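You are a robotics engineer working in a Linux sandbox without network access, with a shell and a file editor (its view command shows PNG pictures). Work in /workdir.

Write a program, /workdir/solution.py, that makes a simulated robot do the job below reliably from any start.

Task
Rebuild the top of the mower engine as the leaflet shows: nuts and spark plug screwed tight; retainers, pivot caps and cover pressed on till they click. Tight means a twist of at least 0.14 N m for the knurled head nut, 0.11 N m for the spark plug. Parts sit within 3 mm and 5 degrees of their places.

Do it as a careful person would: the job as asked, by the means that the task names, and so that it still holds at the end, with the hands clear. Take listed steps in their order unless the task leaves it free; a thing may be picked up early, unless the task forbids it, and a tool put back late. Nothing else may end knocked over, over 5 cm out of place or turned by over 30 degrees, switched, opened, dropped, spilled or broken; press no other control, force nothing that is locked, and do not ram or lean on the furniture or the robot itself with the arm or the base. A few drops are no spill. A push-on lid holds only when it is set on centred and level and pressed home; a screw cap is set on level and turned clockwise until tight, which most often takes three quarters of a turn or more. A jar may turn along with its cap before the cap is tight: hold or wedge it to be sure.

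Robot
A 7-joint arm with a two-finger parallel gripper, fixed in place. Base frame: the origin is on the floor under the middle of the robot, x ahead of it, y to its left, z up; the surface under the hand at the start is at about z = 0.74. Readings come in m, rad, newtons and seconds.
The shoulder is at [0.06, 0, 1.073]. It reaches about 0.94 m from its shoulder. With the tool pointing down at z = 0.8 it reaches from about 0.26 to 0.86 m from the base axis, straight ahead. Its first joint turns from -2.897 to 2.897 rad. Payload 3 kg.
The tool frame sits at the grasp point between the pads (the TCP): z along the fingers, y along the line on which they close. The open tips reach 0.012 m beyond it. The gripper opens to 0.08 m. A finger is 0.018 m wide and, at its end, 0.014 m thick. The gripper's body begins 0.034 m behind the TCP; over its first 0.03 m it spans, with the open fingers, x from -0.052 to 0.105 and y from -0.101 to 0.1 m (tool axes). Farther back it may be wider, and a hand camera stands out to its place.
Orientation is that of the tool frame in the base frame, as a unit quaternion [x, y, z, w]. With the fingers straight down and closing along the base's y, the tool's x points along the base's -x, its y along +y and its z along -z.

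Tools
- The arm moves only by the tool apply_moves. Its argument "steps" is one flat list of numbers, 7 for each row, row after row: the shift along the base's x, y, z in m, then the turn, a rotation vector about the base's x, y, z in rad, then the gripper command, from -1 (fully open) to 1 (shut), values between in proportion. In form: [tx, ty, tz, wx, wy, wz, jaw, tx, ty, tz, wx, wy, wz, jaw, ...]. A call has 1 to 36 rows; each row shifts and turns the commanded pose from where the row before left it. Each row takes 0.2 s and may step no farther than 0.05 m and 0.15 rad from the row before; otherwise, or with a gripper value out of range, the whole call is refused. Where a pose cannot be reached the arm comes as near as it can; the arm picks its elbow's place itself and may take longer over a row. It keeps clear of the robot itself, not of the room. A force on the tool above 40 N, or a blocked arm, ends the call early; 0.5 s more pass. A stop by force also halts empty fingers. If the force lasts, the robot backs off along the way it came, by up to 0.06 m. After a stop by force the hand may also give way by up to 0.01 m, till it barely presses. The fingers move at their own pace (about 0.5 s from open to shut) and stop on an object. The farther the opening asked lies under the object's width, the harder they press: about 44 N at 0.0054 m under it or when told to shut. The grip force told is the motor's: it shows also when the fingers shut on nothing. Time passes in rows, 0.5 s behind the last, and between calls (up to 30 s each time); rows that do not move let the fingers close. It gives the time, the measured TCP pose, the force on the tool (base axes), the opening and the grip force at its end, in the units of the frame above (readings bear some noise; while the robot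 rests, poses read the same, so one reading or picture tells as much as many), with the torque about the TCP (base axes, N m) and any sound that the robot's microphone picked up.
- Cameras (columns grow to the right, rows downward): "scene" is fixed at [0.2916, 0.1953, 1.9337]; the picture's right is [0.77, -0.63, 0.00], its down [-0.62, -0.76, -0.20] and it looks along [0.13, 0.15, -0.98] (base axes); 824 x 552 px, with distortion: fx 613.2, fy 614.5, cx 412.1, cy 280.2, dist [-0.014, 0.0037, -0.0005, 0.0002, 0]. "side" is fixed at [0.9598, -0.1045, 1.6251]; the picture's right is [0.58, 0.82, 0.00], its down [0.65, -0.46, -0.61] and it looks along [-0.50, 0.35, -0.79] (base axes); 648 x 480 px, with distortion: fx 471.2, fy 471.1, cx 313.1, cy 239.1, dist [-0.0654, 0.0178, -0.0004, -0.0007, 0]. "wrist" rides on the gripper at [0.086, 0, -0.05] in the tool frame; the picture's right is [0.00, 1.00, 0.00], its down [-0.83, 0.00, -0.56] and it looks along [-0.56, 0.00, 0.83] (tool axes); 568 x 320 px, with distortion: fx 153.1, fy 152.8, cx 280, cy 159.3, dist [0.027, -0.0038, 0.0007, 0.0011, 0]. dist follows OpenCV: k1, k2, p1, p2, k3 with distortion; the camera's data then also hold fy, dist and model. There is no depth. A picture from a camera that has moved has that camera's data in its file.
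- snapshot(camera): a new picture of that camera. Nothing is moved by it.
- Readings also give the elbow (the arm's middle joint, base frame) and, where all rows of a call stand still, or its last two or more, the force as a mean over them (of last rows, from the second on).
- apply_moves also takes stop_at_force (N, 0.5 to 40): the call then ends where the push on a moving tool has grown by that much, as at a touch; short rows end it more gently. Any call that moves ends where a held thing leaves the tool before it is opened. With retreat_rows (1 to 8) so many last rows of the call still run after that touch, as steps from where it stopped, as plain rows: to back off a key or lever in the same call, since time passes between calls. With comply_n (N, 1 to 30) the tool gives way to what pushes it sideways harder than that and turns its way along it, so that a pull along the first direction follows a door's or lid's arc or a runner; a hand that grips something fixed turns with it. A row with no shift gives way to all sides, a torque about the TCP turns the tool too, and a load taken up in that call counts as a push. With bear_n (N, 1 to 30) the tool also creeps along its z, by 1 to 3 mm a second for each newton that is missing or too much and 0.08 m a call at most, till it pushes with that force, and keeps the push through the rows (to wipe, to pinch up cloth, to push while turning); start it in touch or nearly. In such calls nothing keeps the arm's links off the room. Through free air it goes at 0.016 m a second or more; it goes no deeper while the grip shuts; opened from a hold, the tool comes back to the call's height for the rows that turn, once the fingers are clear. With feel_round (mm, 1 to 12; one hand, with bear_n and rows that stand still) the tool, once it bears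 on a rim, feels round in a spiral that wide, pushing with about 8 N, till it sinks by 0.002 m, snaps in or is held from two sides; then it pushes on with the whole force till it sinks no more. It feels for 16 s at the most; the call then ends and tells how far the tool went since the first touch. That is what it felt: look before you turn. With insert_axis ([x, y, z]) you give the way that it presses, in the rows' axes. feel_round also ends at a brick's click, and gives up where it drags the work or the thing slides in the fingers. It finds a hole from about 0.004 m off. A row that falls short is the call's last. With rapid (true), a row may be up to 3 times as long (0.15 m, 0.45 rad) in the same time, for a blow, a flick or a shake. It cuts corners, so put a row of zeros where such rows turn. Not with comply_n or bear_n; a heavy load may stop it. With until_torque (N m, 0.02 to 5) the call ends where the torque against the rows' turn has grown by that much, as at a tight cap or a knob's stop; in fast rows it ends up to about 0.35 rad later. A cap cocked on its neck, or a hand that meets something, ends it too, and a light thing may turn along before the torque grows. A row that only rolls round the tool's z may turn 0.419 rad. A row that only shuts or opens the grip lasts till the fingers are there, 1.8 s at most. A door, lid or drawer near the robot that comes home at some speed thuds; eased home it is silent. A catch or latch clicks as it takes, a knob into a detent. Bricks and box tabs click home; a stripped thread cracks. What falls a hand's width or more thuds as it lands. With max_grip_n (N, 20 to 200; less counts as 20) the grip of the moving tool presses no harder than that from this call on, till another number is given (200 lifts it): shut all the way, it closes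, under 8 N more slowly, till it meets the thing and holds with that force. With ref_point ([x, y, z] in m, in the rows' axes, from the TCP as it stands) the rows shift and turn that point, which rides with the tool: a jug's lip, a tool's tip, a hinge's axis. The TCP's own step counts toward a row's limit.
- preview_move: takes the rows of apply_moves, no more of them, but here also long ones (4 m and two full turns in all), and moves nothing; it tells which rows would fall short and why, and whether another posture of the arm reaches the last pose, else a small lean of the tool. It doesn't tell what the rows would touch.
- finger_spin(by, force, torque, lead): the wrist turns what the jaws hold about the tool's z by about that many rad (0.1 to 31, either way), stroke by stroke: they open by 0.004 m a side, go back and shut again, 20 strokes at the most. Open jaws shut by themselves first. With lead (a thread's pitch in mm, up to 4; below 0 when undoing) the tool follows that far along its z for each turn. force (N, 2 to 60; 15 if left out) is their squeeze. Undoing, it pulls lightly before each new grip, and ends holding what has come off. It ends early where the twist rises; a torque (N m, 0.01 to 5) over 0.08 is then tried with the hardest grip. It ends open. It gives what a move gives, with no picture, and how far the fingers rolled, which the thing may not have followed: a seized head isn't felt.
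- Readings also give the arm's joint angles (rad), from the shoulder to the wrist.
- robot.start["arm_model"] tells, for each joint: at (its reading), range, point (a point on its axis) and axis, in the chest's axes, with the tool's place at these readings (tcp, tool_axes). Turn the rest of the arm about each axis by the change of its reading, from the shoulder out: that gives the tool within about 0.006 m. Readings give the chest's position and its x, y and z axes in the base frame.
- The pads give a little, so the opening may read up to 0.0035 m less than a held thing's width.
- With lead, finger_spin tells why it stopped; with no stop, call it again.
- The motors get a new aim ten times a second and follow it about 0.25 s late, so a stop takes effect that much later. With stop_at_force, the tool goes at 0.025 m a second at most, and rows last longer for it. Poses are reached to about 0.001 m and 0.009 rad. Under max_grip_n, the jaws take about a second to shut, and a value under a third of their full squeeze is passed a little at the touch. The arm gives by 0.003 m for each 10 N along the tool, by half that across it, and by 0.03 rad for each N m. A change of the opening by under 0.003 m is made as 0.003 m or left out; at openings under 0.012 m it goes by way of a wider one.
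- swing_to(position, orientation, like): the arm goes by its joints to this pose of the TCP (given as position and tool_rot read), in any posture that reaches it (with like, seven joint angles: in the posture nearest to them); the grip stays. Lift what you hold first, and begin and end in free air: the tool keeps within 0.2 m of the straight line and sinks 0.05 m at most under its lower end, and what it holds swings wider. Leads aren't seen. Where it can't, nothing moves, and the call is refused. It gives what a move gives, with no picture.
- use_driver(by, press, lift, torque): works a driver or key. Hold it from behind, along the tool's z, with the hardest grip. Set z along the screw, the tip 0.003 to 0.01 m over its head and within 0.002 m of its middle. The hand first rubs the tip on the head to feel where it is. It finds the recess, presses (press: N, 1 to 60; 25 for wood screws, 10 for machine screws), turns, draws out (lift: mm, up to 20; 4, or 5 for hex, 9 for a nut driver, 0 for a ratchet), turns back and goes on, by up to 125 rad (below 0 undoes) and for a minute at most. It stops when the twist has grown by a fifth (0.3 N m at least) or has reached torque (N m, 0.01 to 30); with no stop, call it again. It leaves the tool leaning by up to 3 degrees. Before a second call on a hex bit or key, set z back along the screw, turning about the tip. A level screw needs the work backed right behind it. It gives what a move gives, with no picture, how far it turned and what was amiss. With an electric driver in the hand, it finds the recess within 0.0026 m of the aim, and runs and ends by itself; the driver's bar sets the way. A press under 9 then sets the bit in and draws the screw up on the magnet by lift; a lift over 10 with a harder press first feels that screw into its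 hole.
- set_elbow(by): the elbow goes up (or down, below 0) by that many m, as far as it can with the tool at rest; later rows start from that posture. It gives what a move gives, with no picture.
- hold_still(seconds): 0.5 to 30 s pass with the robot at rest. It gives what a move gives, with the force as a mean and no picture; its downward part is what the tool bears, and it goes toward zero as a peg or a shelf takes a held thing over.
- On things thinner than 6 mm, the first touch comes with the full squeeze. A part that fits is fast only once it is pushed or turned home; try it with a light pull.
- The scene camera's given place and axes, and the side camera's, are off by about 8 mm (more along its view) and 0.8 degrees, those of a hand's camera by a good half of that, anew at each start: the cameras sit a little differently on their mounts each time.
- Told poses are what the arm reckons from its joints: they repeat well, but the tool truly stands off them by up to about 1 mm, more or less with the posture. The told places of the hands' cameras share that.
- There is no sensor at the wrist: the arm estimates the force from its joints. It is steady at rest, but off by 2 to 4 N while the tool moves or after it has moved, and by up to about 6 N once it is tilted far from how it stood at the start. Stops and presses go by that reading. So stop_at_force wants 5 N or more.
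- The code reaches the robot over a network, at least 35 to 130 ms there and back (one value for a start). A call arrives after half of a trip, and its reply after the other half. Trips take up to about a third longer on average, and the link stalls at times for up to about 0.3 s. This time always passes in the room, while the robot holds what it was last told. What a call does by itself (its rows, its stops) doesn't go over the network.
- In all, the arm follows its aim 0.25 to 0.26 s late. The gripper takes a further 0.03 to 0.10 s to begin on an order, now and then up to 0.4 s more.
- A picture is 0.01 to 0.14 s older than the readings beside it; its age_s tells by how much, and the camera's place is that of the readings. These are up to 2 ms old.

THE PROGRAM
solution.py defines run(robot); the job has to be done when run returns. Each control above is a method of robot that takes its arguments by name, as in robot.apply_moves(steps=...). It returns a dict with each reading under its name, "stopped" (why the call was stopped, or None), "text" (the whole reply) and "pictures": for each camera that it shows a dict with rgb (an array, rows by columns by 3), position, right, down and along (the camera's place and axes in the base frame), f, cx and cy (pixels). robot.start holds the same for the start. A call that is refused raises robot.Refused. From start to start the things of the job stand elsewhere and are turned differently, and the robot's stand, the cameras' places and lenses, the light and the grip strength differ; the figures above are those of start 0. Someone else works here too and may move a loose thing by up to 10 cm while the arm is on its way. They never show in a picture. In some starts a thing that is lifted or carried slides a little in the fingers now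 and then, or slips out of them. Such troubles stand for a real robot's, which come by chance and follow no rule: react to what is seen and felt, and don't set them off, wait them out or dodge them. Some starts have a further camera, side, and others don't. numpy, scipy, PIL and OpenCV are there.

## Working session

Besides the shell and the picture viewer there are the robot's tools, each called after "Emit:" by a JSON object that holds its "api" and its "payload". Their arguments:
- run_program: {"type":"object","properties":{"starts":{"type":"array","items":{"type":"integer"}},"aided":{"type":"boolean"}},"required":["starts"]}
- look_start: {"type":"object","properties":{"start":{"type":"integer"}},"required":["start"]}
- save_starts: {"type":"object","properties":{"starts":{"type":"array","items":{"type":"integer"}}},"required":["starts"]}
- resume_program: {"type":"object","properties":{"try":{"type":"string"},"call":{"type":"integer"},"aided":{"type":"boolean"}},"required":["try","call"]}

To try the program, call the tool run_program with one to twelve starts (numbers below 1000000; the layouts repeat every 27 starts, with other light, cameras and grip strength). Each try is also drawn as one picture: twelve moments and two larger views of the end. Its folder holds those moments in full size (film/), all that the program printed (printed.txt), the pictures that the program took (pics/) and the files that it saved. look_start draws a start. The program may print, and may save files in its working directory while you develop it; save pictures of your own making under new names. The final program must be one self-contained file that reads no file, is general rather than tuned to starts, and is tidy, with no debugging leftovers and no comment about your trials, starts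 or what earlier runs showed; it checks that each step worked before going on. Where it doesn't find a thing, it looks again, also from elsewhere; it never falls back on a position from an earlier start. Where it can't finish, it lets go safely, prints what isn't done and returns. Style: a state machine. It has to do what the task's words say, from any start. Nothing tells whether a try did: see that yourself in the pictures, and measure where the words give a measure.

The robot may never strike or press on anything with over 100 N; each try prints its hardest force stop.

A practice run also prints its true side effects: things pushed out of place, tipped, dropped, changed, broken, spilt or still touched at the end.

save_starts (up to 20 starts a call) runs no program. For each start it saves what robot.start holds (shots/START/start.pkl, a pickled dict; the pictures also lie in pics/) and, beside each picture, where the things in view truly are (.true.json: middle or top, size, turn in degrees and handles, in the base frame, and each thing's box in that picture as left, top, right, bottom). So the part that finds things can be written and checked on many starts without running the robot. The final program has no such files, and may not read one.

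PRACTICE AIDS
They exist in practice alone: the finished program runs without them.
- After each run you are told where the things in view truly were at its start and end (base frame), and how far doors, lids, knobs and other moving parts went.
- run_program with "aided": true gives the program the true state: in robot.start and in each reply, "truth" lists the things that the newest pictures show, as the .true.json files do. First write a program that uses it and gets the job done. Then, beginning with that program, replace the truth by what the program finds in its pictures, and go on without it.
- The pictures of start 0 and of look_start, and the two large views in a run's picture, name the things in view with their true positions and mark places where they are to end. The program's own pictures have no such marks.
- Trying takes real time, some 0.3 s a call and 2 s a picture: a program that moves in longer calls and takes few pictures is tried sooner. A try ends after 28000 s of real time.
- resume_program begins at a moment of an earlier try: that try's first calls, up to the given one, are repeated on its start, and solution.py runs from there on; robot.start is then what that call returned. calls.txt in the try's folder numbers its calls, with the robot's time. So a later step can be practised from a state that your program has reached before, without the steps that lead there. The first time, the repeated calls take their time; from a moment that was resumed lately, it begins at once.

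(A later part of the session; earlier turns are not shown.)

```bash
cd /workdir && cat src/j_skills.py
```

```text
# ------------------------------------------------------------------------------------------------
# Mounting the parts
# ------------------------------------------------------------------------------------------------

@dataclass(eq=False)
class Step:
    kind: Kind
    place: tuple        # of the part's origin, in the frame of the head or else of the deck
    turns: tuple        # yaws that it may have there; for round parts, the tool's bearings
    lift: float         # how far above its place it is lined up
    opening: float      # of the fingers when they let go
    sweep: float = 0.0  # degrees by which the tool turns it clockwise at one go
    frame: Pose = None  # for a place that is not on the engine

    @property
    def on_head(self):
        return self.kind not in (GASKET, HEAD, NUT)


HEAD_TOP = 35.5
TIGHT = 0.22        # N m: more than nuts and plug need, less than the pads slip at
NUT_TURNS, PLUG_TURNS = 6.3, 4.2
STEPS = [Step(GASKET, (0, 0, 1.5), (0,), 60, 10), Step(HEAD, (0, 0, HEAD_TOP), (0,), 52, 76),
         Step(NUT, (-48, 33, HEAD_TOP), (218, 38), 34, 24, 98),
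         Step(NUT, (48, -33, HEAD_TOP), (220, 190, 250, 160, 280), 34, 24, 165),
         Step(NUT, (48, 33, HEAD_TOP), (240, 60), 34, 24, 98),
         Step(NUT, (-48, -33, HEAD_TOP), (220, 190, 250, 160, 280), 34, 24, 165),
         Step(PLUG, (0, PLUG_Y, -12), (140, 155, 125, 70, 85, 55, 110, 170, 40, 95, 185, 200, 25, 10, 215, -5),
              36, 30, 35),
         *[Step(SPRING, (x, 0, 0), (90 - 45 * np.sign(x), 270 - 45 * np.sign(x)), 56, 24) for x in SIDES],
         *[Step(RETAINER, (x, 0, 20), (90 - 45 * np.sign(x), 270 - 45 * np.sign(x)), 36, 24) for x in SIDES],
         *[Step(ROD, (x, ROD_Y, 30.5 - ROD_LENGTH), (90, 270), 150, 12) for x in SIDES],
         *[Step(ROCKER, (x, POST_Y, 30.5), (0, 180), 30, 19) for x in SIDES],
         *[Step(CAP, (x, POST_Y, 34.2), (180, 0), 26, 20) for x in SIDES],
         Step(COVER, (0, 26.8, 0), (0, 180), 64, 80)]


class Fitter(Scooper):
    """Knows how each kind of part is mounted, fastened and checked."""
    turned = 0.0  # DEVONLY

    def __init__(self, robot):
        super().__init__(robot)
        self.fast = False       # whether the part of the present step is known to hold
        self.turned = 0.0       # the turns that it has been given

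    def base(self, step):
        if step.frame or not step.on_head:
            return step.frame or self.deck
        heads = [thing.pose for thing in self.mounted if thing.kind is HEAD]
        return heads[0] if heads else self.deck.raised(HEAD_TOP)

    def tool_at(self, step, load, yaw):
        """The tool pose that has the load in its place."""
        place, held = self.base(step).moved(*step.place, yaw), load.pose.inverse()
        if step.kind.round or step.kind in (ROD, PLUG):
            place = place.moved(yaw=-bearing(held.R))
        return place @ held

    def retreat(self, step, tool):
        """Where the tool draws back to after it has let go."""
        if step.kind is GASKET:
            return tool.shifted(self.deck.R @ [-18, -18, 0] * MM)
        return tool @ at(z=-32 if step.kind is PLUG else -50)

    def plan_mount(self, step, load, gap):
        """(yaw, spot above the place) from which the load can be mounted, or None."""
        planner = self.planner
        slanted = step.kind in (PLUG, ROD) and abs(load.pose.R[2, 2]) < 0.7
        near = () if slanted or step.frame else self.mounted + self.all_of(BLOCK)
        axis = self.base(step)(*step.place)
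        tops = {self.tool_at(step, load, yaw * DEG).raised(step.lift): yaw * DEG for yaw in step.turns}

        def suits(top, joints):
            down = top.raised(-step.lift + 4 * (step.kind is PLUG))
            path = [down.spun(-share * step.sweep * DEG, axis) for share in np.linspace(0, 1, 5)]
            path.append(self.retreat(step, path[-1]))
            return planner.passes(top, joints, path, step.opening, near) is not None

        spot = planner.first(list(tops), gap, load, suits)
        return spot and (tops[spot.pose], spot)

    def usable(self, step):
        """A test of whether a grasp lets the hand mount the part."""
        known = {}

        def test(grasp):
            load = Thing(step.kind, grasp.held.inverse())
            key = tuple(np.round(self.tool_at(step, load, 0).points(100 * np.eye(3)), 4).flat)
            if key not in known:
                known[key] = self.plan_mount(step, load, grasp.width)
            return known[key]

        return test

    def measure_head(self):
        """The head has some play on its studs, so its holes are measured once it is screwed down."""
        head, = self.all_of(HEAD)
        views = [view for yaw in (0, 180) if (view := self.view_of(head.pose(0, 20), 170, -30, (yaw,)))]
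        if views:
            freedom = (0.001, 0.001, 0, 0, 0, 0.01)
            found = fit(views, head_holes_drawing, self.deck.raised(HEAD_TOP), freedom, (3, 2, 1.5))
            note("head", n=len(views), match=found.match, seen=found.seen, at=self.deck.local(found.pose.p), yaw=wrap(found.pose.yaw - self.deck.yaw) / DEG)
            if found.match > 0.55:
                head.pose = found.pose

    def measure_load(self, view):
        """Sees whether the load has slid down between the fingers."""
        load, pose, freedom = self.load, view.hand @ self.load.pose, (0.0003, 0.0003, 0.002, 0, 0, 0)
        held, *slid = (fit([view], load.kind.drawing, pose.raised(-slide), freedom, (3, 2, 1.5))
                       for slide in range(0, 13, 3))
        found = max(slid, key=lambda found: found.match)
        note("load", load.kind.name, held=held.match, match=found.match, seen=found.seen, slide=(pose.p - found.pose.p)[2] / MM)
        if found.match > max(held.match + 0.15, 0.45) and found.pose.p[2] < pose.p[2] - 1.5 * MM:
            load.pose = view.hand.inverse() @ pose.raised((found.pose.p - pose.p)[2] / MM)

    def measure_rod(self, view, least):
        """Finds the held rod's tip; the rod stands partly off the pads' middle, partly it leans."""
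        pose = view.hand @ self.load.pose
        poses = [pose.shifted(shift * MM) for shift in lattice(*[np.arange(-10, 10.1, 0.8)] * 2, (0,), 0)[:, :3]]
        eye = pose.local(view.camera.p)
        beyond = flanks(0, 0, 3, -22, -6, eye, 6)
        score = contrast(view, poses, rod_tip_drawing(eye)) - contrast(view, poses, beyond) / 2
        found = fit([view], rod_tip_drawing, poses[np.argmax(score)], ROUND, (1.5, 1.5))
        note("rod tip", match=found.match, seen=found.seen, shift=(found.pose.p - pose.p) @ view.hand.R / MM)
        if found.match > least and found.seen > 0.7:
            lean = turn(np.cross(found.pose.p - pose.p, UP), 0.5 / (ROD_LENGTH * MM))
            self.load.pose = view.hand.inverse() @ Pose(found.pose.p, lean @ pose.R)

    def line_up(self, step):
        """Brings the load above its place and measures both; returns the tool's pose at the place."""
        plan = self.plan_mount(step, self.load, self.arm.gap)
        if plan is None:
            raise Trouble(f"the {step.kind.name} cannot be brought to its place")
        yaw, spot = plan
        self.travel(spot)
        if step.kind is GASKET:
            self.measure_held_gasket()
            return self.tool_at(step, self.load, yaw)
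        view = self.arm.look()
        if step.kind is ROD:
            self.measure_rod(view, 0.9 if step.frame else 0.5)
        else:
            self.measure_load(view)
        return self.tool_at(step, self.load, yaw)

    def lower(self, goal, careful, newtons=6.0):
        """Lowers the load till it rests, slowly from a height (mm) on; returns how high it rests."""
        arm = self.arm
        arm.settle(goal.raised(self.above(goal)), 15)
        for _ in range(3):
            height = self.above(goal)
            arm.touch(goal.raised(-5), newtons, careful + 8)
            note("lower", above=self.above(goal), off=goal.local(arm.pose.p)[:2], force=arm.force)
            if arm.dropped:
                raise Trouble(f"the {self.load.kind.name} slipped out of the fingers")
            if self.above(goal) < 2.5 or height - self.above(goal) < 1.5:
                break
        return self.above(goal)

    def feel_in(self, newtons, **options):
        """Feels round for the hole or the pin that the load has missed; True if it clicked home."""
        note("feel")
        return self.arm.press(newtons, feel_round=3, **options)

    def is_fast(self):
        """Tries the load with a light pull."""
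        arm = self.arm
        start = arm.aim
        before = arm.pose.p[2]
        arm.follow([start.raised(3)], 1)
        risen = (arm.pose.p[2] - before) / MM
        note("pull", risen=risen, force=arm.force)
        arm.follow([start], 1)
        return risen < 1.5

    def leave(self, step, pose=None):
        """Lets go of the mounted load and draws back."""
        thing = self.let_go(step.opening)
        thing.pose = pose or Pose(self.base(step)(*step.place), thing.pose.level().R)
        self.mounted.append(thing)
        self.arm.glide(self.retreat(step, self.arm.pose), step=12)
        return thing

    # Parts that are only set in place

    def peck(self, goal, rim, depth, spacing):
        """Tries places round the goal till the load passes a rim and goes down to depth (mm above it)."""
        arm = self.arm
        for shift in np.vstack([ring(0, 0, 0, k * spacing, count) for k, count in enumerate((1, 6, 10, 14))]):
            there = goal.shifted(self.deck.R @ shift * MM)
            arm.settle(there.raised(np.clip(self.above(goal) + 4, rim + 4, rim + 16)), 15)
            if not arm.touch(there.raised(depth), 5) or self.above(goal) < depth + 6:
                return
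            note("peck", shift=shift, above=self.above(goal), force=arm.force)
            if arm.dropped:
                raise Trouble(f"the {self.load.kind.name} slipped out of the fingers")
        raise Trouble(f"the {self.load.kind.name} does not go down into its place")

    def mount_gasket(self, step):
        arm = self.arm
        self.peck(self.line_up(step), 44, 18, 1.2)
        thing = self.let_go(step.opening)
        thing.pose = self.deck.moved(*step.place)
        self.mounted.append(thing)
        arm.glide(self.retreat(step, arm.aim), step=4)

    def mount_head(self, step):
        goal = self.line_up(step)
        if self.lower(goal, 48, 9) > 12:
            self.feel_in(10)
            self.arm.touch(self.arm.aim.raised(-self.above(goal) - 4), 9)
        if self.above(goal) > 12:
            raise Trouble("the head does not go down over the studs")
        self.leave(step, self.deck.moved(*step.place))

    def mount_spring(self, step):
        goal = self.line_up(step)
        if self.lower(goal, 34) > 12:
            raise Trouble("the spring does not go over the valve")
        self.leave(step)

    def mount_rod(self, step):
        goal = self.line_up(step)
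        if self.lower(goal, ROD_LENGTH - 30.5 + 8) > 90:
            self.feel_in(6, insert_axis=[0.0, 0.0, -1.0])
            self.arm.touch(self.arm.aim.raised(-self.above(goal) - 4), 6)
        if self.above(goal) > 55:
            slid = max(self.above(goal) - (ROD_LENGTH - 30.5), 0) % 10
            self.load.pose = self.load.pose.moved(z=-slid)
            raise Trouble("the push rod does not go into its hole")
        self.leave(step)

    def mount_rocker(self, step):
        goal = self.line_up(step)
        if self.lower(goal, 20) > 3.5:
            self.feel_in(6)
        if self.above(goal) > 3.5:
            raise Trouble("the rocker does not go over its post")
        self.leave(step)

    # Parts that click home

    def mount_push_fit(self, step):
        arm, name = self.arm, step.kind.name
        goal = self.line_up(step)
        height = self.lower(goal, {RETAINER: 14, CAP: 17, COVER: 58}[step.kind], 7)
        clicked = arm.snapped
        if height > 3.5:
            clicked |= self.feel_in(10)
        if self.above(goal) > 4.5 or apart(arm.pose.p, goal.p) > 4.5 and not clicked:
            raise Trouble(f"the {name} does not go on")
        clicked = clicked or arm.press(24) or arm.press(30)
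        note("pressed", above=self.above(goal), clicked=clicked, force=arm.force)
        arm.follow([arm.aim.raised(arm.force[2] / 2.5)], 3)
        arm.aim = arm.pose
        if not clicked and not self.is_fast():
            raise Trouble(f"the {name} does not click home")
        self.fast = True
        self.leave(step)

    def fasten_push_fit(self, step, thing):
        """Presses a part home with the finger tips, after it has got away from between them."""
        arm, top = self.arm, max(high[2] for _, high, _ in step.kind.boxes)
        home = Pose(thing.pose(z=top + 12), pointing(self.base(step).yaw + step.turns[0] * DEG))
        self.come_down_on(home.raised(16), 9)
        arm.touch(home, 7)
        if self.above(home) > 3.5 or not (arm.press(24) or arm.press(30) or self.above(home) < 0.8):
            raise Trouble(f"the {step.kind.name} does not click home")
        arm.glide(arm.aim.raised(50), step=12)

    # Parts that are screwed

    def start_thread(self, step):
        """Turns the load clockwise under a light push till its thread has caught."""
        arm, axis, self.turned = self.arm, self.base(step)(*step.place), 0.0
        for _ in range(3):
            start = arm.aim
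            arm.follow([start.raised(-1).spun(-share * step.sweep * DEG, axis) for share in np.linspace(0, 1, 4)])
            arm.follow([arm.aim.raised(1)])
            if self.is_fast():
                return
            arm.follow([start.raised(2).spun(-share * step.sweep * DEG, axis) for share in np.linspace(1, 0, 4)])
            arm.touch(start.raised(-4), 5)
        raise Trouble(f"the {step.kind.name}'s thread does not catch")

    def screw(self, start, sweep, opening, turns, most):
        """Turns a part clockwise, hold after hold, by most turns at the most; True once it is tight.

        The torque reading is noisy, so it counts only when the part has had about the turns that
        its thread takes, and only if it passes TIGHT in several strokes.
        """
        arm, stalls = self.arm, []
        self.come_down_on(start, opening)
        for _ in range(int(most * 2 * np.pi / sweep)):
            arm.grip(arm.SHUT)
            start = arm.centred(start)
            held = arm.gap > 8
            arm.send(arm.rolls(start, -sweep, arm.SHUT), until_torque=TIGHT)
            if not held or arm.gap < 8 or (arm.stopped and not arm.stalled):
                raise Trouble("the fingers lost their hold while screwing")
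            start = arm.centred(start)
            gone = wrap(bearing(start.R) - bearing(arm.pose.R) - sweep / 2) + sweep / 2
            stalls.append(arm.stalled and (2 if gone < 45 * DEG else 1))
            self.turned += sweep / (2 * np.pi)
            note("stall", len(stalls), turned=self.turned, gone=gone / DEG, gap=arm.gap, twist=arm.twist) if arm.stalled else None
            arm.grip(opening)
            if (self.turned > turns and sum(stalls[-4:]) >= 7
                    or self.turned > turns + 1.5 and np.count_nonzero(stalls[-5:]) >= 3):
                return True
            if not arm.send([(start.spun(-gone), opening)] + arm.rolls(start.spun(-gone), gone, opening)):
                raise Trouble("the fingers met something while screwing")
            arm.learn()
        return False

    def come_down_on(self, tool, opening):
        """Brings the open fingers round a part on the engine."""
        arm = self.arm
        if np.linalg.norm(arm.pose.p - tool.p) > 16 * MM:
            spot = self.planner.first([tool.raised(55)], opening)
            if spot is None:
                raise Trouble("a part on the engine cannot be reached from above")
            self.travel(spot, opening)
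        arm.opening = opening
        arm.settle(tool.raised(max(self.above(tool), 0)))
        if self.above(tool) > 2 and arm.touch(tool, 8, 30):
            raise Trouble("the fingers met something on their way down to the engine")
        arm.settle(tool)

    def mount_nut(self, step):
        goal = self.line_up(step)
        if not 4 < self.lower(goal, 13, 5) < 15:
            raise Trouble("the nut does not meet its stud")
        self.start_thread(step)
        self.let_go(step.opening)
        self.mounted.append(Thing(NUT, Pose(self.deck(*step.place), turn(UP, bearing(goal.R)))))

    def fasten_nut(self, step, nut):
        start = Pose(nut.pose(z=25), pointing(nut.pose.yaw))
        if not self.screw(start, step.sweep * DEG, step.opening, NUT_TURNS, 11):
            raise Trouble("the nut does not come tight")
        self.arm.glide(self.arm.aim.raised(50), step=12)

    def mount_plug(self, step):
        goal = self.line_up(step)
        if self.lower(goal, 20, 5) > 8:
            self.feel_in(8, insert_axis=[0.0, 0.0, -1.0])
        if self.above(goal) > 8:
            raise Trouble("the spark plug does not go into its hole")
        self.start_thread(step)
        self.leave(step)

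    def fasten_plug(self, step, plug):
        """Runs the plug down by its insulator and tightens it by its hexagon, between the valves."""
        planner, sweep = self.planner, 80 * DEG
        tops = [Pose(plug.pose(z=106), pointing(self.base(step).yaw + yaw * DEG)) for yaw in (130, 310)]
        spot = planner.first(tops, 30, suits=lambda top, joints: planner.passes(
            top, joints, [top.raised(-69), top.raised(-69).spun(-sweep)], 30, self.mounted) is not None)
        if spot is None:
            raise Trouble("the spark plug cannot be reached from above")
        self.travel(spot, 22)
        self.screw(Pose(plug.pose(z=51), spot.pose.R), sweep, 20, PLUG_TURNS, 2.7 - self.turned)
        if not self.screw(Pose(plug.pose(z=37), spot.pose.R), sweep, 29, PLUG_TURNS, 5.5):
            raise Trouble("the spark plug does not come tight")
        self.arm.glide(self.arm.aim.raised(60), step=12)

    def mount(self, step):
        skills = {GASKET: self.mount_gasket, HEAD: self.mount_head, NUT: self.mount_nut, PLUG: self.mount_plug,
                  SPRING: self.mount_spring, ROD: self.mount_rod, ROCKER: self.mount_rocker}
        skills.get(step.kind, self.mount_push_fit)(step)

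    def fasten(self, step):
        skills = {NUT: self.fasten_nut, PLUG: self.fasten_plug, RETAINER: self.fasten_push_fit,
                  CAP: self.fasten_push_fit, COVER: self.fasten_push_fit}
        if step.kind in skills and not self.fast:
            skills[step.kind](step, self.mounted[-1])
        self.fast = True

    def inspect(self, step):
        """Looks, from several sides if need be, whether the last part is at its place."""
        thing, arm = self.mounted[-1], self.arm
        drawing = rod_top_drawing if step.kind is ROD else step.kind.drawing
        freedom = ROUND if step.kind.round else FLAT
        target = thing.pose(z=ROD_LENGTH * (step.kind is ROD))
        for yaw in (90, 270, 0, 180) if step.kind in (GASKET, HEAD) or not self.fast else (None, 90, 270, 0):
            view = arm.look() if yaw is None else self.view_from(
                [arm.viewpoint(target, self.deck.yaw + (yaw + more) * DEG, 0, 175) for more in (0, -30, 30)])
            for height in () if view is None else (0,) if self.fast else (0, 3, 6, 9):
                found = fit([view], drawing, thing.pose.raised(height), freedom, (4, 3, 2, 1.5))
                note("inspect", step.kind.name, yaw, height, match=found.match, seen=found.seen, at=thing.pose.local(found.pose.p), turn=wrap(found.pose.yaw - thing.pose.yaw) / DEG, share=colour_share(view, thing))
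                if found.match > 0.55 and apart(found.pose.p, thing.pose.p) < 3.5:
                    return True
        return False
```

```bash
cd /workdir; n=$(grep -n "retainer" runs/067_start130/notes.txt | head -1 | cut -d: -f1); grep -n "" runs/067_start130/notes.txt | awk -F: '/== PREPARE retainer/{c++} c>=2' | head -120 | cut -c1-170
```

```text
285:[984 v71 t1769] == PREPARE retainer cpu=39.7 wall=812.4
286:[984 v71 t1769] == FETCH retainer cpu=39.7 wall=812.4
287:[984 v71 t1769] relocate retainer at=(74.2,145.0,-160.0)
288:[988 v72 t1777] sight retainer match=0.77 seen=1.00 share=0.86 moved=0.74
289:[992 v72 t1783] grip retainer gap=18.4 force=34.2 miss=(0.03,0.00,0.36) cost=15.0
290:[993 v72 t1785] carry lift=0 far=277.4 got=96
291:[994 v72 t1787] carry lift=45 far=184.8 got=0
292:[995 v72 t1792] over ok=1 far=184.5
293:[997 v72 t1796] arrived off=0.07
294:[999 v72 t1799] !! {'stopped': 'stopped in row 7: the held thing left the tool; the commanded pose is now the measured one', 'heard': 'thud', 'stopped in row 7': 'the
295:[999 v72 t1799] TROUBLE the load slipped out of the fingers 
296:[999 v72 t1799] == RECOVER retainer cpu=40.4 wall=824.8
297:[1011 v75 t1822] form retainer tilt=0.00 match=0.30 seen=1.00
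298:[1011 v75 t1822] examine retainer rating=0.36 at=(481.3,124.5,-160.0)
299:[1019 v77 t1839] form retainer tilt=0.00 match=0.38 seen=1.00
300:[1019 v77 t1839] examine retainer rating=0.43 at=(662.7,-37.0,-160.0)
301:[1019 v77 t1839] search retainer moved=365.8 at=(662.7,-37.0,-160.0) tilt=0.00
302:[1019 v77 t1839] == PREPARE retainer cpu=41.2 wall=837.4
303:[1019 v77 t1839] == FETCH retainer cpu=41.2 wall=837.4
304:[1023 v78 t1849] sight retainer match=0.41 seen=1.00 share=0.00 moved=9.9
305:[1035 v81 t1879] form retainer tilt=0.00 match=0.35 seen=0.67
306:[1035 v81 t1879] examine retainer rating=0.41 at=(413.9,-45.2,-160.0)
307:[1043 v83 t1896] form retainer tilt=0.00 match=0.12 seen=1.00
308:[1043 v83 t1896] examine retainer rating=0.18 at=(388.4,-38.2,-160.0)
309:[1051 v85 t1913] form retainer tilt=0.00 match=0.39 seen=1.00
310:[1051 v85 t1913] examine retainer rating=0.45 at=(669.0,132.0,-160.0)
311:[1051 v85 t1913] search retainer moved=169.1 at=(669.0,132.0,-160.0) tilt=0.00
312:[1051 v85 t1913] relocate retainer at=(669.0,132.0,-160.0)
313:[1055 v86 t1924] sight retainer match=0.39 seen=1.00 share=0.00 moved=3.7
314:[1067 v89 t1955] form retainer tilt=0.00 match=0.16 seen=1.00
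315:[1067 v89 t1955] examine retainer rating=0.22 at=(398.6,92.8,-160.0)
316:[1075 v91 t1973] form retainer tilt=0.00 match=0.09 seen=1.00
317:[1075 v91 t1973] examine retainer rating=0.15 at=(448.3,96.1,-160.0)
318:[1075 v91 t1973] search retainer moved=273.2 at=(398.6,92.8,-160.0) tilt=0.00
319:[1077 v92 t1974] sight retainer match=0.22 seen=1.00 share=0.00 moved=5.8
320:[1089 v95 t2002] form retainer tilt=0.00 match=0.39 seen=1.00
321:[1089 v95 t2002] examine retainer rating=0.45 at=(665.1,-67.2,-160.0)
322:[1097 v97 t2020] form retainer tilt=0.00 match=0.17 seen=1.00
323:[1097 v97 t2020] examine retainer rating=0.23 at=(183.9,-22.5,-160.0)
324:[1097 v97 t2020] search retainer moved=310.9 at=(665.1,-67.2,-160.0) tilt=0.00
325:[1101 v98 t2029] sight retainer match=0.28 seen=1.00 share=0.52 moved=8.9
326:[1113 v101 t2058] form retainer tilt=0.00 match=0.12 seen=1.00
327:[1113 v101 t2058] examine retainer rating=0.18 at=(403.7,-63.2,-160.0)
328:[1113 v101 t2058] search retainer moved=261.4 at=(403.7,-63.2,-160.0) tilt=0.00
329:[1117 v102 t2067] sight retainer match=0.19 seen=1.00 share=0.00 moved=5.0
330:[1129 v105 t2094] form retainer tilt=0.00 match=0.27 seen=1.00
331:[1129 v105 t2094] examine retainer rating=0.33 at=(360.4,206.6,-160.0)
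332:[1137 v107 t2110] form retainer tilt=0.00 match=0.20 seen=1.00
333:[1137 v107 t2110] examine retainer rating=0.26 at=(656.1,-157.3,-160.0)
334:[1140 v107 t2119] drift planned=(0.48,0.41,-0.00,2.2,-0.00,0.57,-0.00) got=(0.23,0.42,0.23,2.2,-0.18,0.58,0.12)
335:[1145 v109 t2128] form retainer tilt=0.00 match=0.28 seen=1.00
336:[1145 v109 t2128] examine retainer rating=0.34 at=(295.8,-8.1,-160.0)
337:[1145 v109 t2128] search retainer moved=121.2 at=(295.8,-8.1,-160.0) tilt=0.00
338:[1147 v110 t2129] sight retainer match=0.34 seen=1.00 share=0.23 moved=2.8
339:[1159 v113 t2153] form retainer tilt=0.00 match=0.28 seen=1.00
340:[1159 v113 t2153] examine retainer rating=0.34 at=(661.8,-84.5,-160.0)
341:[1167 v115 t2171] form retainer tilt=0.00 match=0.36 seen=1.00
342:[1167 v115 t2171] examine retainer rating=0.42 at=(294.5,-7.2,-160.0)
343:[1167 v115 t2171] search retainer moved=1.59 at=(294.5,-7.2,-160.0) tilt=0.00
344:[1167 v115 t2171] TROUBLE the retainer keeps moving 
345:[1167 v115 t2171] == RECOVER retainer cpu=48.3 wall=936.1
346:[1168 v115 t2174] == PREPARE retainer cpu=48.4 wall=936.8
347:[1168 v115 t2174] == FETCH retainer cpu=48.4 wall=936.8
348:[1172 v116 t2185] sight retainer match=0.50 seen=1.00 share=0.14 moved=4.7
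349:[1184 v119 t2208] form retainer tilt=0.00 match=0.16 seen=1.00
350:[1184 v119 t2208] examine retainer rating=0.22 at=(190.9,237.0,-160.0)
351:[1192 v121 t2226] form retainer tilt=0.00 match=0.33 seen=1.00
352:[1192 v121 t2226] examine retainer rating=0.39 at=(294.0,-7.0,-160.0)
353:[1192 v121 t2226] search retainer moved=0.51 at=(294.0,-7.0,-160.0) tilt=0.00
354:[1196 v122 t2236] sight retainer match=0.41 seen=1.00 share=0.26 moved=8.1
355:[1208 v125 t2262] form retainer tilt=0.00 match=0.05 seen=1.00
356:[1208 v125 t2262] examine retainer rating=0.11 at=(188.4,235.9,-160.0)
357:[1216 v127 t2279] form retainer tilt=0.00 match=0.38 seen=1.00
358:[1216 v127 t2279] examine retainer rating=0.43 at=(293.8,-7.2,-160.0)
359:[1216 v127 t2279] search retainer moved=0.29 at=(293.8,-7.2,-160.0) tilt=0.00
360:[1218 v128 t2280] sight retainer match=0.34 seen=1.00 share=0.30 moved=0.31
361:[1224 v128 t2289] grip retainer gap=7.9 force=34.3 miss=(0.41,-0.00,-0.10) cost=0.00
362:[1224 v128 t2289] TROUBLE the fingers did not close on the retainer as they should 
363:[1224 v128 t2289] == RECOVER retainer cpu=51.0 wall=969.6
364:[1226 v128 t2293] == SURVEY retainer cpu=51.1 wall=970.7
365:[1254 v135 t2338] kept retainer at=(293.8,-7.2,-160.0)
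366:[1258 v136 t2352] holder match=0.92 seen=1.00 moved=(0.20,-0.66,0.00)
367:[1258 v136 t2352] slot match=0.95 seen=1.00 lean=(4.5,-1.09,-0.21)
368:[1258 v136 t2352] slot match=1.00 seen=0.94 lean=(-8.5,-9.3,-0.53)
369:[1258 v136 t2352] == PREPARE retainer cpu=58.0 wall=994.2
370:[1258 v136 t2352] == FETCH retainer cpu=58.0 wall=994.2
371:[1262 v137 t2361] sight retainer match=0.28 seen=1.00 share=0.32 moved=4.1
372:[1274 v140 t2385] form retainer tilt=0.00 match=0.16 seen=1.00
373:[1274 v140 t2385] examine retainer rating=0.22 at=(211.3,238.3,-160.0)
374:[1282 v142 t2402] form retainer tilt=0.00 match=0.30 seen=1.00
375:[1282 v142 t2402] examine retainer rating=0.36 at=(301.7,-1.86,-160.0)
376:[1282 v142 t2402] search retainer moved=9.5 at=(301.7,-1.86,-160.0) tilt=0.00
377:[1286 v143 t2413] sight retainer match=0.34 seen=1.00 share=0.27 moved=9.0
378:[1298 v146 t2437] form retainer tilt=0.00 match=0.14 seen=1.00
379:[1298 v146 t2437] examine retainer rating=0.20 at=(215.8,249.4,-160.0)
380:[1306 v148 t2454] form retainer tilt=0.00 match=0.38 seen=1.00
381:[1306 v148 t2454] examine retainer rating=0.43 at=(302.7,-1.92,-160.0)
382:[1306 v148 t2454] search retainer moved=0.97 at=(302.7,-1.92,-160.0) tilt=0.00
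383:[1310 v149 t2465] sight retainer match=0.44 seen=1.00 share=0.23 moved=9.4
384:[1316 v149 t2474] grip retainer gap=7.9 force=33.9 miss=(0.16,0.00,0.10) cost=0.00
385:[1316 v149 t2474] TROUBLE the fingers did not close on the retainer as they should 
386:[1316 v149 t2474] == RECOVER retainer cpu=61.1 wall=1029.3
387:[1318 v149 t2478] == PREPARE retainer cpu=61.1 wall=1030.4
388:[1318 v149 t2478] == FETCH retainer cpu=61.1 wall=1030.4
389:[1320 v150 t2479] sight retainer match=0.28 seen=1.00 share=0.06 moved=10.8
390:[1332 v153 t2503] form retainer tilt=0.00 match=0.27 seen=1.00
391:[1332 v153 t2503] examine retainer rating=0.33 at=(661.1,-83.4,-160.0)
392:[1340 v155 t2521] form retainer tilt=0.00 match=0.34 seen=1.00
393:[1340 v155 t2521] examine retainer rating=0.40 at=(312.2,2.3,-160.0)
394:[1340 v155 t2521] search retainer moved=10.4 at=(312.2,2.3,-160.0) tilt=0.00
395:[1344 v156 t2532] sight retainer match=0.47 seen=1.00 share=0.21 moved=11.3
396:[1356 v159 t2556] form retainer tilt=0.00 match=0.27 seen=1.00
397:[1356 v159 t2556] examine retainer rating=0.33 at=(660.7,-79.9,-160.0)
398:[1364 v161 t2574] form retainer tilt=0.00 match=0.34 seen=1.00
399:[1364 v161 t2574] examine retainer rating=0.40 at=(314.5,1.68,-160.0)
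400:[1372 v163 t2591] form retainer tilt=0.00 match=0.11 seen=1.00
401:[1372 v163 t2591] examine retainer rating=0.17 at=(229.1,246.3,-160.0)
402:[1372 v163 t2591] search retainer moved=2.4 at=(314.5,1.68,-160.0) tilt=0.00
403:[1376 v164 t2602] sight retainer match=0.41 seen=1.00 share=0.21 moved=11.9
404:[1388 v167 t2626] form retainer tilt=0.00 match=0.38 seen=1.00
```

```bash
cd /workdir && cat tmp/v.py; python tmp/v.py 067_start130:72,74,75,78,115,127
```

```text
import sys; sys.path.insert(0,'/workdir/dev')
from lib import *
# usage: v.py run:idx ...
ims=[]; cache={}
for a in sys.argv[1:]:
    run,idx=a.split(':')
    V=cache.setdefault(run,None) or shots(run); cache[run]=V
    for i in idx.split(','):
        v=V[int(i)]; ims.append(label(full(v,k=1.16),f'{run} v{i} c{v.call} {v.tag[:40]}',s=.45))
grid(ims,2)
```

View /workdir/tmp/a.png

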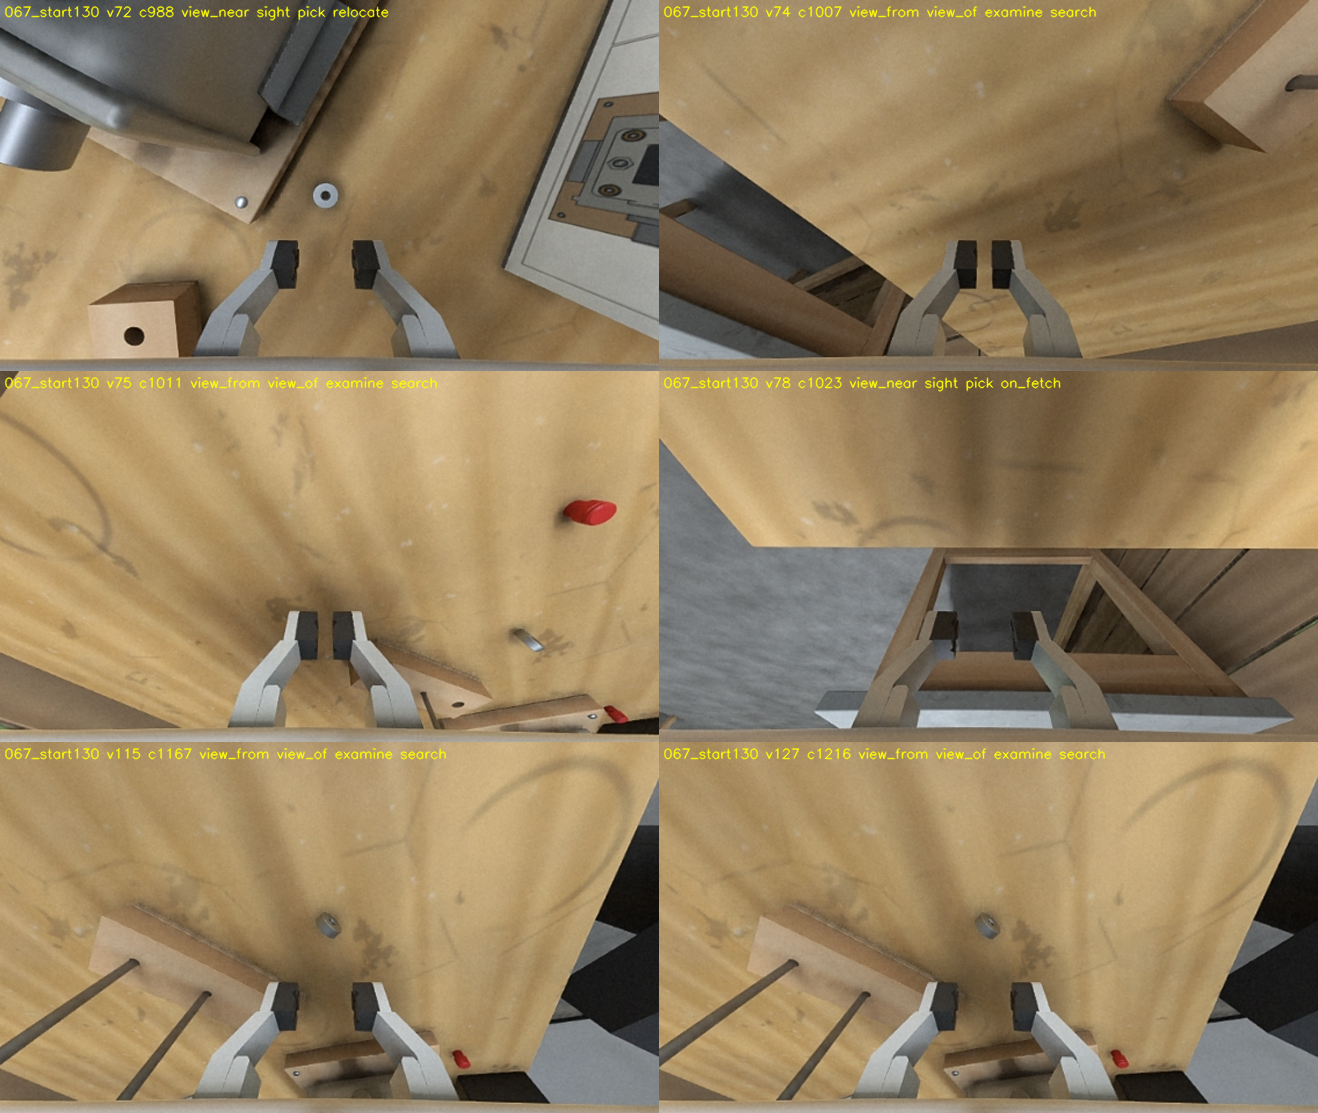

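```bash
cd /workdir && grep -n "" runs/067_start129/notes.txt | awk -F: '/== PREPARE retainer/{c++} c>=1' | grep -v "== \|drift\|carry\|over ok\|arrived\|slot\|holder" | head -62 | cut -c1-150; echo; grep -n "" runs/067_start124/notes.txt | awk -F: '/== PREPARE push rod/{c++} c>=2' | grep -v "== \|drift" | head -50 | cut -c1-150
```

```text
290:[938 v70 t1714] sight retainer match=0.84 seen=1.00 share=0.75 moved=2.2
291:[943 v70 t1722] grip retainer gap=19.2 force=32.8 miss=(-0.35,-0.00,0.20) cost=0.00
295:[948 v70 t1735] !! {'stopped': 'stopped in row 9: the held thing left the tool; the commanded pose is now the measured one', 'heard': 'thud, thud'
296:[948 v70 t1735] TROUBLE the load slipped out of the fingers 
299:[962 v73 t1768] form retainer tilt=0.00 match=0.81 seen=1.00
300:[962 v73 t1768] examine retainer rating=0.87 at=(398.2,-41.8,-160.0)
301:[962 v73 t1768] search retainer moved=336.8 at=(398.2,-41.8,-160.0) tilt=0.00
304:[966 v74 t1778] sight retainer match=0.78 seen=1.00 share=0.78 moved=1.43
305:[972 v74 t1787] grip retainer gap=19.2 force=32.7 miss=(0.27,0.00,-0.30) cost=0.00
309:[975 v74 t1795] !! {'stopped': 'stopped in row 15: the held thing left the tool; the commanded pose is now the measured one', 'heard': 'thud', 'st
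310:[975 v74 t1795] TROUBLE the load slipped out of the fingers 
312:[989 v77 t1825] form retainer tilt=0.00 match=0.80 seen=1.00
313:[989 v77 t1825] examine retainer rating=0.86 at=(151.4,119.9,-160.0)
314:[989 v77 t1825] search retainer moved=4.4 at=(151.4,119.9,-160.0) tilt=0.00
317:[993 v78 t1834] sight retainer match=0.84 seen=1.00 share=0.78 moved=0.49
318:[999 v78 t1843] grip retainer gap=19.5 force=33.5 miss=(-0.02,0.00,-0.40) cost=0.00
325:[1007 v79 t1861] load retainer held=0.68 match=0.36 seen=0.71 slide=4.5
326:[1009 v79 t1866] lower above=-0.40 off=(-0.00,0.07) force=(-1.90,1.50,-1.30)
327:[1011 v79 t1871] pressed above=-0.50 clicked=0 force=(-11.7,-5.3,29.6)
328:[1012 v79 t1872] !! {'stopped': 'stopped in row 2: the force on the tool passed its limit at 40 N (the readings are from after the stop); the comm
329:[1013 v79 t1874] pull risen=2.8 force=(-1.73,1.26,-2.1)
330:[1014 v79 t1876] TROUBLE the retainer does not click home 
333:[1017 v79 t1886] !! {'stopped': 'stopped in row 11: the held thing left the tool; the commanded pose is now the measured one', 'heard': 'thud', 's
334:[1017 v79 t1886] TROUBLE the load slipped out of the fingers 
336:[1031 v82 t1913] form retainer tilt=0.00 match=0.86 seen=1.00
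337:[1031 v82 t1913] examine retainer rating=0.92 at=(228.2,-110.7,-160.0)
338:[1031 v82 t1913] search retainer moved=0.28 at=(228.2,-110.7,-160.0) tilt=0.00
341:[1035 v83 t1923] sight retainer match=0.88 seen=1.00 share=0.79 moved=0.42
342:[1041 v83 t1932] grip retainer gap=18.9 force=33.6 miss=(0.09,-0.00,-0.20) cost=0.00
347:[1048 v84 t1946] load retainer held=0.65 match=0.65 seen=0.65 slide=0.15
348:[1052 v84 t1954] lower above=-0.20 off=(-0.02,-0.03) force=(-1.90,2.6,-0.90)
349:[1054 v84 t1959] pressed above=-0.30 clicked=0 force=(-11.3,-4.3,29.3)
350:[1055 v84 t1960] !! {'stopped': 'stopped in row 2: the force on the tool passed its limit at 40 N (the readings are from after the stop); the comm
351:[1056 v84 t1962] pull risen=2.8 force=(-1.20,3.1,-2.6)
352:[1057 v84 t1964] TROUBLE the retainer does not click home 
356:[1060 v85 t1968] load retainer held=0.70 match=0.33 seen=0.77 slide=9.8
357:[1062 v85 t1973] lower above=-0.50 off=(-0.32,-0.02) force=(0.00,2.4,-1.50)
358:[1064 v85 t1978] pressed above=-0.60 clicked=0 force=(-9.1,-4.4,29.6)
359:[1066 v85 t1982] pull risen=0.10 force=(-2.4,1.18,2.4)
362:[1070 v86 t1988] inspect retainer None 0 match=0.62 seen=1.00 at=(0.18,0.22,0.00) turn=0.00 share=0.89
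365:[1070 v86 t1988] relocate retainer at=(151.4,119.9,-160.0)
366:[1074 v87 t1998] sight retainer match=0.74 seen=1.00 share=0.64 moved=0.48
367:[1081 v87 t2008] grip retainer gap=18.3 force=32.2 miss=(0.23,0.00,-0.08) cost=9.0
372:[1095 v88 t2040] sight retainer match=0.88 seen=1.00 share=0.75 moved=1.25
373:[1103 v88 t2051] grip retainer gap=19.5 force=33.1 miss=(-0.41,-0.00,0.20) cost=0.00
380:[1111 v89 t2068] load retainer held=0.68 match=0.36 seen=0.81 slide=10.7
381:[1113 v89 t2073] lower above=1.40 off=(0.18,0.37) force=(-2.7,1.60,-0.70)
382:[1114 v89 t2075] !! {'heard': 'snap'}
383:[1114 v89 t2075] pressed above=0.10 clicked=1 force=(-7.8,-3.6,21.1)
386:[1118 v90 t2080] inspect retainer None 0 match=0.75 seen=1.00 at=(-0.59,-0.09,0.00) turn=0.00 share=0.90
389:[1122 v91 t2088] sight push rod match=0.91 seen=1.00 share=1.00 moved=3.4
390:[1128 v91 t2097] grip push rod gap=4.8 force=33.0 miss=(0.09,0.00,-0.38) cost=0.00
396:[1137 v92 t2114] rod tip match=0.91 seen=1.00 shift=(3.3,0.20,0.01)
397:[1142 v92 t2128] lower above=33.7 off=(0.32,-0.01) force=(-2.4,0.70,-1.90)
398:[1143 v92 t2130] lower above=33.3 off=(0.33,-0.15) force=(-2.6,0.50,-2.9)
401:[1146 v93 t2133] inspect push rod None 0 match=0.59 seen=1.00 at=(-1.15,-5.3,0.00) turn=-0.48 share=0.00
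402:[1148 v94 t2134] inspect push rod 90 0 match=0.83 seen=1.00 at=(-1.53,-0.89,0.00) turn=2.8 share=0.00
405:[1152 v95 t2141] sight push rod match=0.88 seen=1.00 share=1.00 moved=17.1
406:[1154 v96 t2143] sight push rod match=0.97 seen=1.00 share=1.00 moved=1.87
407:[1160 v96 t2152] grip push rod gap=5.1 force=32.6 miss=(-0.96,-0.00,-0.21) cost=0.00
412:[1169 v97 t2171] rod tip match=1.00 seen=1.00 shift=(-9.0,-0.44,0.02)
413:[1174 v97 t2185] lower above=27.1 off=(-0.14,0.35) force=(1.50,4.3,-2.4)

282:[945 v70 t1698] sight push rod match=1.00 seen=1.00 share=1.00 moved=3.8
283:[950 v70 t1705] grip push rod gap=4.8 force=36.8 miss=(-0.10,0.00,0.11) cost=0.00
285:[952 v70 t1708] carry lift=0 far=174.7 got=168
286:[954 v70 t1715] over ok=1 far=202.3
287:[956 v70 t1718] !! {'stopped': 'stopped in row 8: the held thing left the tool; the commanded pose is now the measured one', 'heard': 'thud, thud'
288:[956 v70 t1718] TROUBLE the load slipped out of the fingers 
290:[957 v70 t1720] !! {'heard': 'thud'}
291:[962 v71 t1728] holder match=1.00 seen=1.00 moved=(0.83,-0.01,0.00)
292:[962 v71 t1728] slot match=0.30 seen=1.00 lean=(-7.8,-11.1,-0.84)
293:[962 v71 t1728] slot match=0.35 seen=1.00 lean=(-5.9,-5.8,-0.21)
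294:[974 v74 t1751] rod guess score=0.63
295:[986 v77 t1776] rod guess score=0.63
296:[986 v77 t1776] rod near match=0.62 seen=0.73 at=(136.9,-55.8,-162.8) tilt=84.8
297:[986 v77 t1776] search push rod moved=197.8 at=(136.9,-55.5,-165.8) tilt=5.2
300:[986 v77 t1776] relocate push rod at=(137.1,-118.6,-168.4)
301:[990 v78 t1784] holder match=1.00 seen=1.00 moved=(-0.13,-0.08,0.00)
302:[990 v78 t1784] slot match=0.36 seen=1.00 lean=(7.6,-8.0,-0.52)
303:[990 v78 t1784] slot match=0.28 seen=1.00 lean=(1.95,-0.64,-0.07)
304:[1002 v81 t1807] rod guess score=0.64
305:[1002 v81 t1807] rod near match=0.54 seen=0.83 at=(136.4,-40.4,-164.0) tilt=92.4
306:[1002 v81 t1807] search push rod moved=141.1 at=(136.4,-40.3,-167.0) tilt=2.4
307:[1002 v81 t1807] bred push rod spare=-99.0 q4=0.00 swivel=-0.45 n=0
308:[1002 v81 t1807] bred push rod spare=-99.0 q4=0.00 swivel=-0.45 n=0
309:[1002 v81 t1807] bred push rod spare=-99.0 q4=0.00 swivel=-0.45 n=0
310:[1002 v81 t1807] bred push rod spare=-99.0 q4=0.00 swivel=-0.45 n=0
311:[1002 v81 t1807] TROUBLE the push rod cannot be reached 
313:[1002 v81 t1807] slow cpu=6.8 effort=0
316:[1003 v81 t1817] relocate push rod at=(134.9,22.5,-161.4)
317:[1007 v82 t1824] holder match=1.00 seen=1.00 moved=(0.02,-0.00,0.00)
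318:[1007 v82 t1824] slot match=0.39 seen=1.00 lean=(7.8,-10.9,-0.79)
319:[1007 v82 t1824] slot match=0.35 seen=1.00 lean=(-16.4,-8.2,-1.66)
320:[1019 v85 t1848] rod guess score=0.65
321:[1019 v85 t1848] rod near match=0.71 seen=0.74 at=(137.2,-55.8,-162.3) tilt=84.8
322:[1019 v85 t1848] search push rod moved=141.1 at=(137.2,-55.6,-165.3) tilt=5.2
323:[1019 v85 t1848] bred push rod spare=-26.3 q4=0.00 swivel=0.00 n=0
324:[1019 v85 t1848] bred push rod spare=-26.3 q4=0.00 swivel=0.00 n=0
325:[1019 v85 t1848] bred push rod spare=-21.8 q4=0.00 swivel=0.00 n=0
326:[1019 v85 t1848] bred push rod spare=-21.8 q4=0.00 swivel=0.00 n=0
327:[1019 v85 t1848] TROUBLE the push rod cannot be reached 
330:[1048 v92 t1900] kept rocker at=(579.3,-129.8,-160.0)
331:[1052 v93 t1914] holder match=1.00 seen=1.00 moved=(-1.27,-0.57,0.00)
332:[1052 v93 t1914] slot match=0.38 seen=1.00 lean=(6.4,-11.8,-0.77)
333:[1052 v93 t1914] slot match=0.33 seen=1.00 lean=(-16.3,-7.5,-1.57)
334:[1064 v96 t1937] rod guess score=0.55
335:[1076 v99 t1962] rod guess score=0.67
336:[1076 v99 t1962] rod near match=0.80 seen=0.80 at=(137.3,-56.0,-158.0) tilt=90.3
339:[1076 v99 t1962] relocate push rod at=(136.5,7.0,-157.6)
340:[1080 v100 t1970] holder match=1.00 seen=1.00 moved=(0.22,0.10,0.00)
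341:[1080 v100 t1970] slot match=0.34 seen=1.00 lean=(-2.7,-9.2,-0.30)
342:[1080 v100 t1970] slot match=0.41 seen=1.00 lean=(-16.0,-6.9,-1.42)
```

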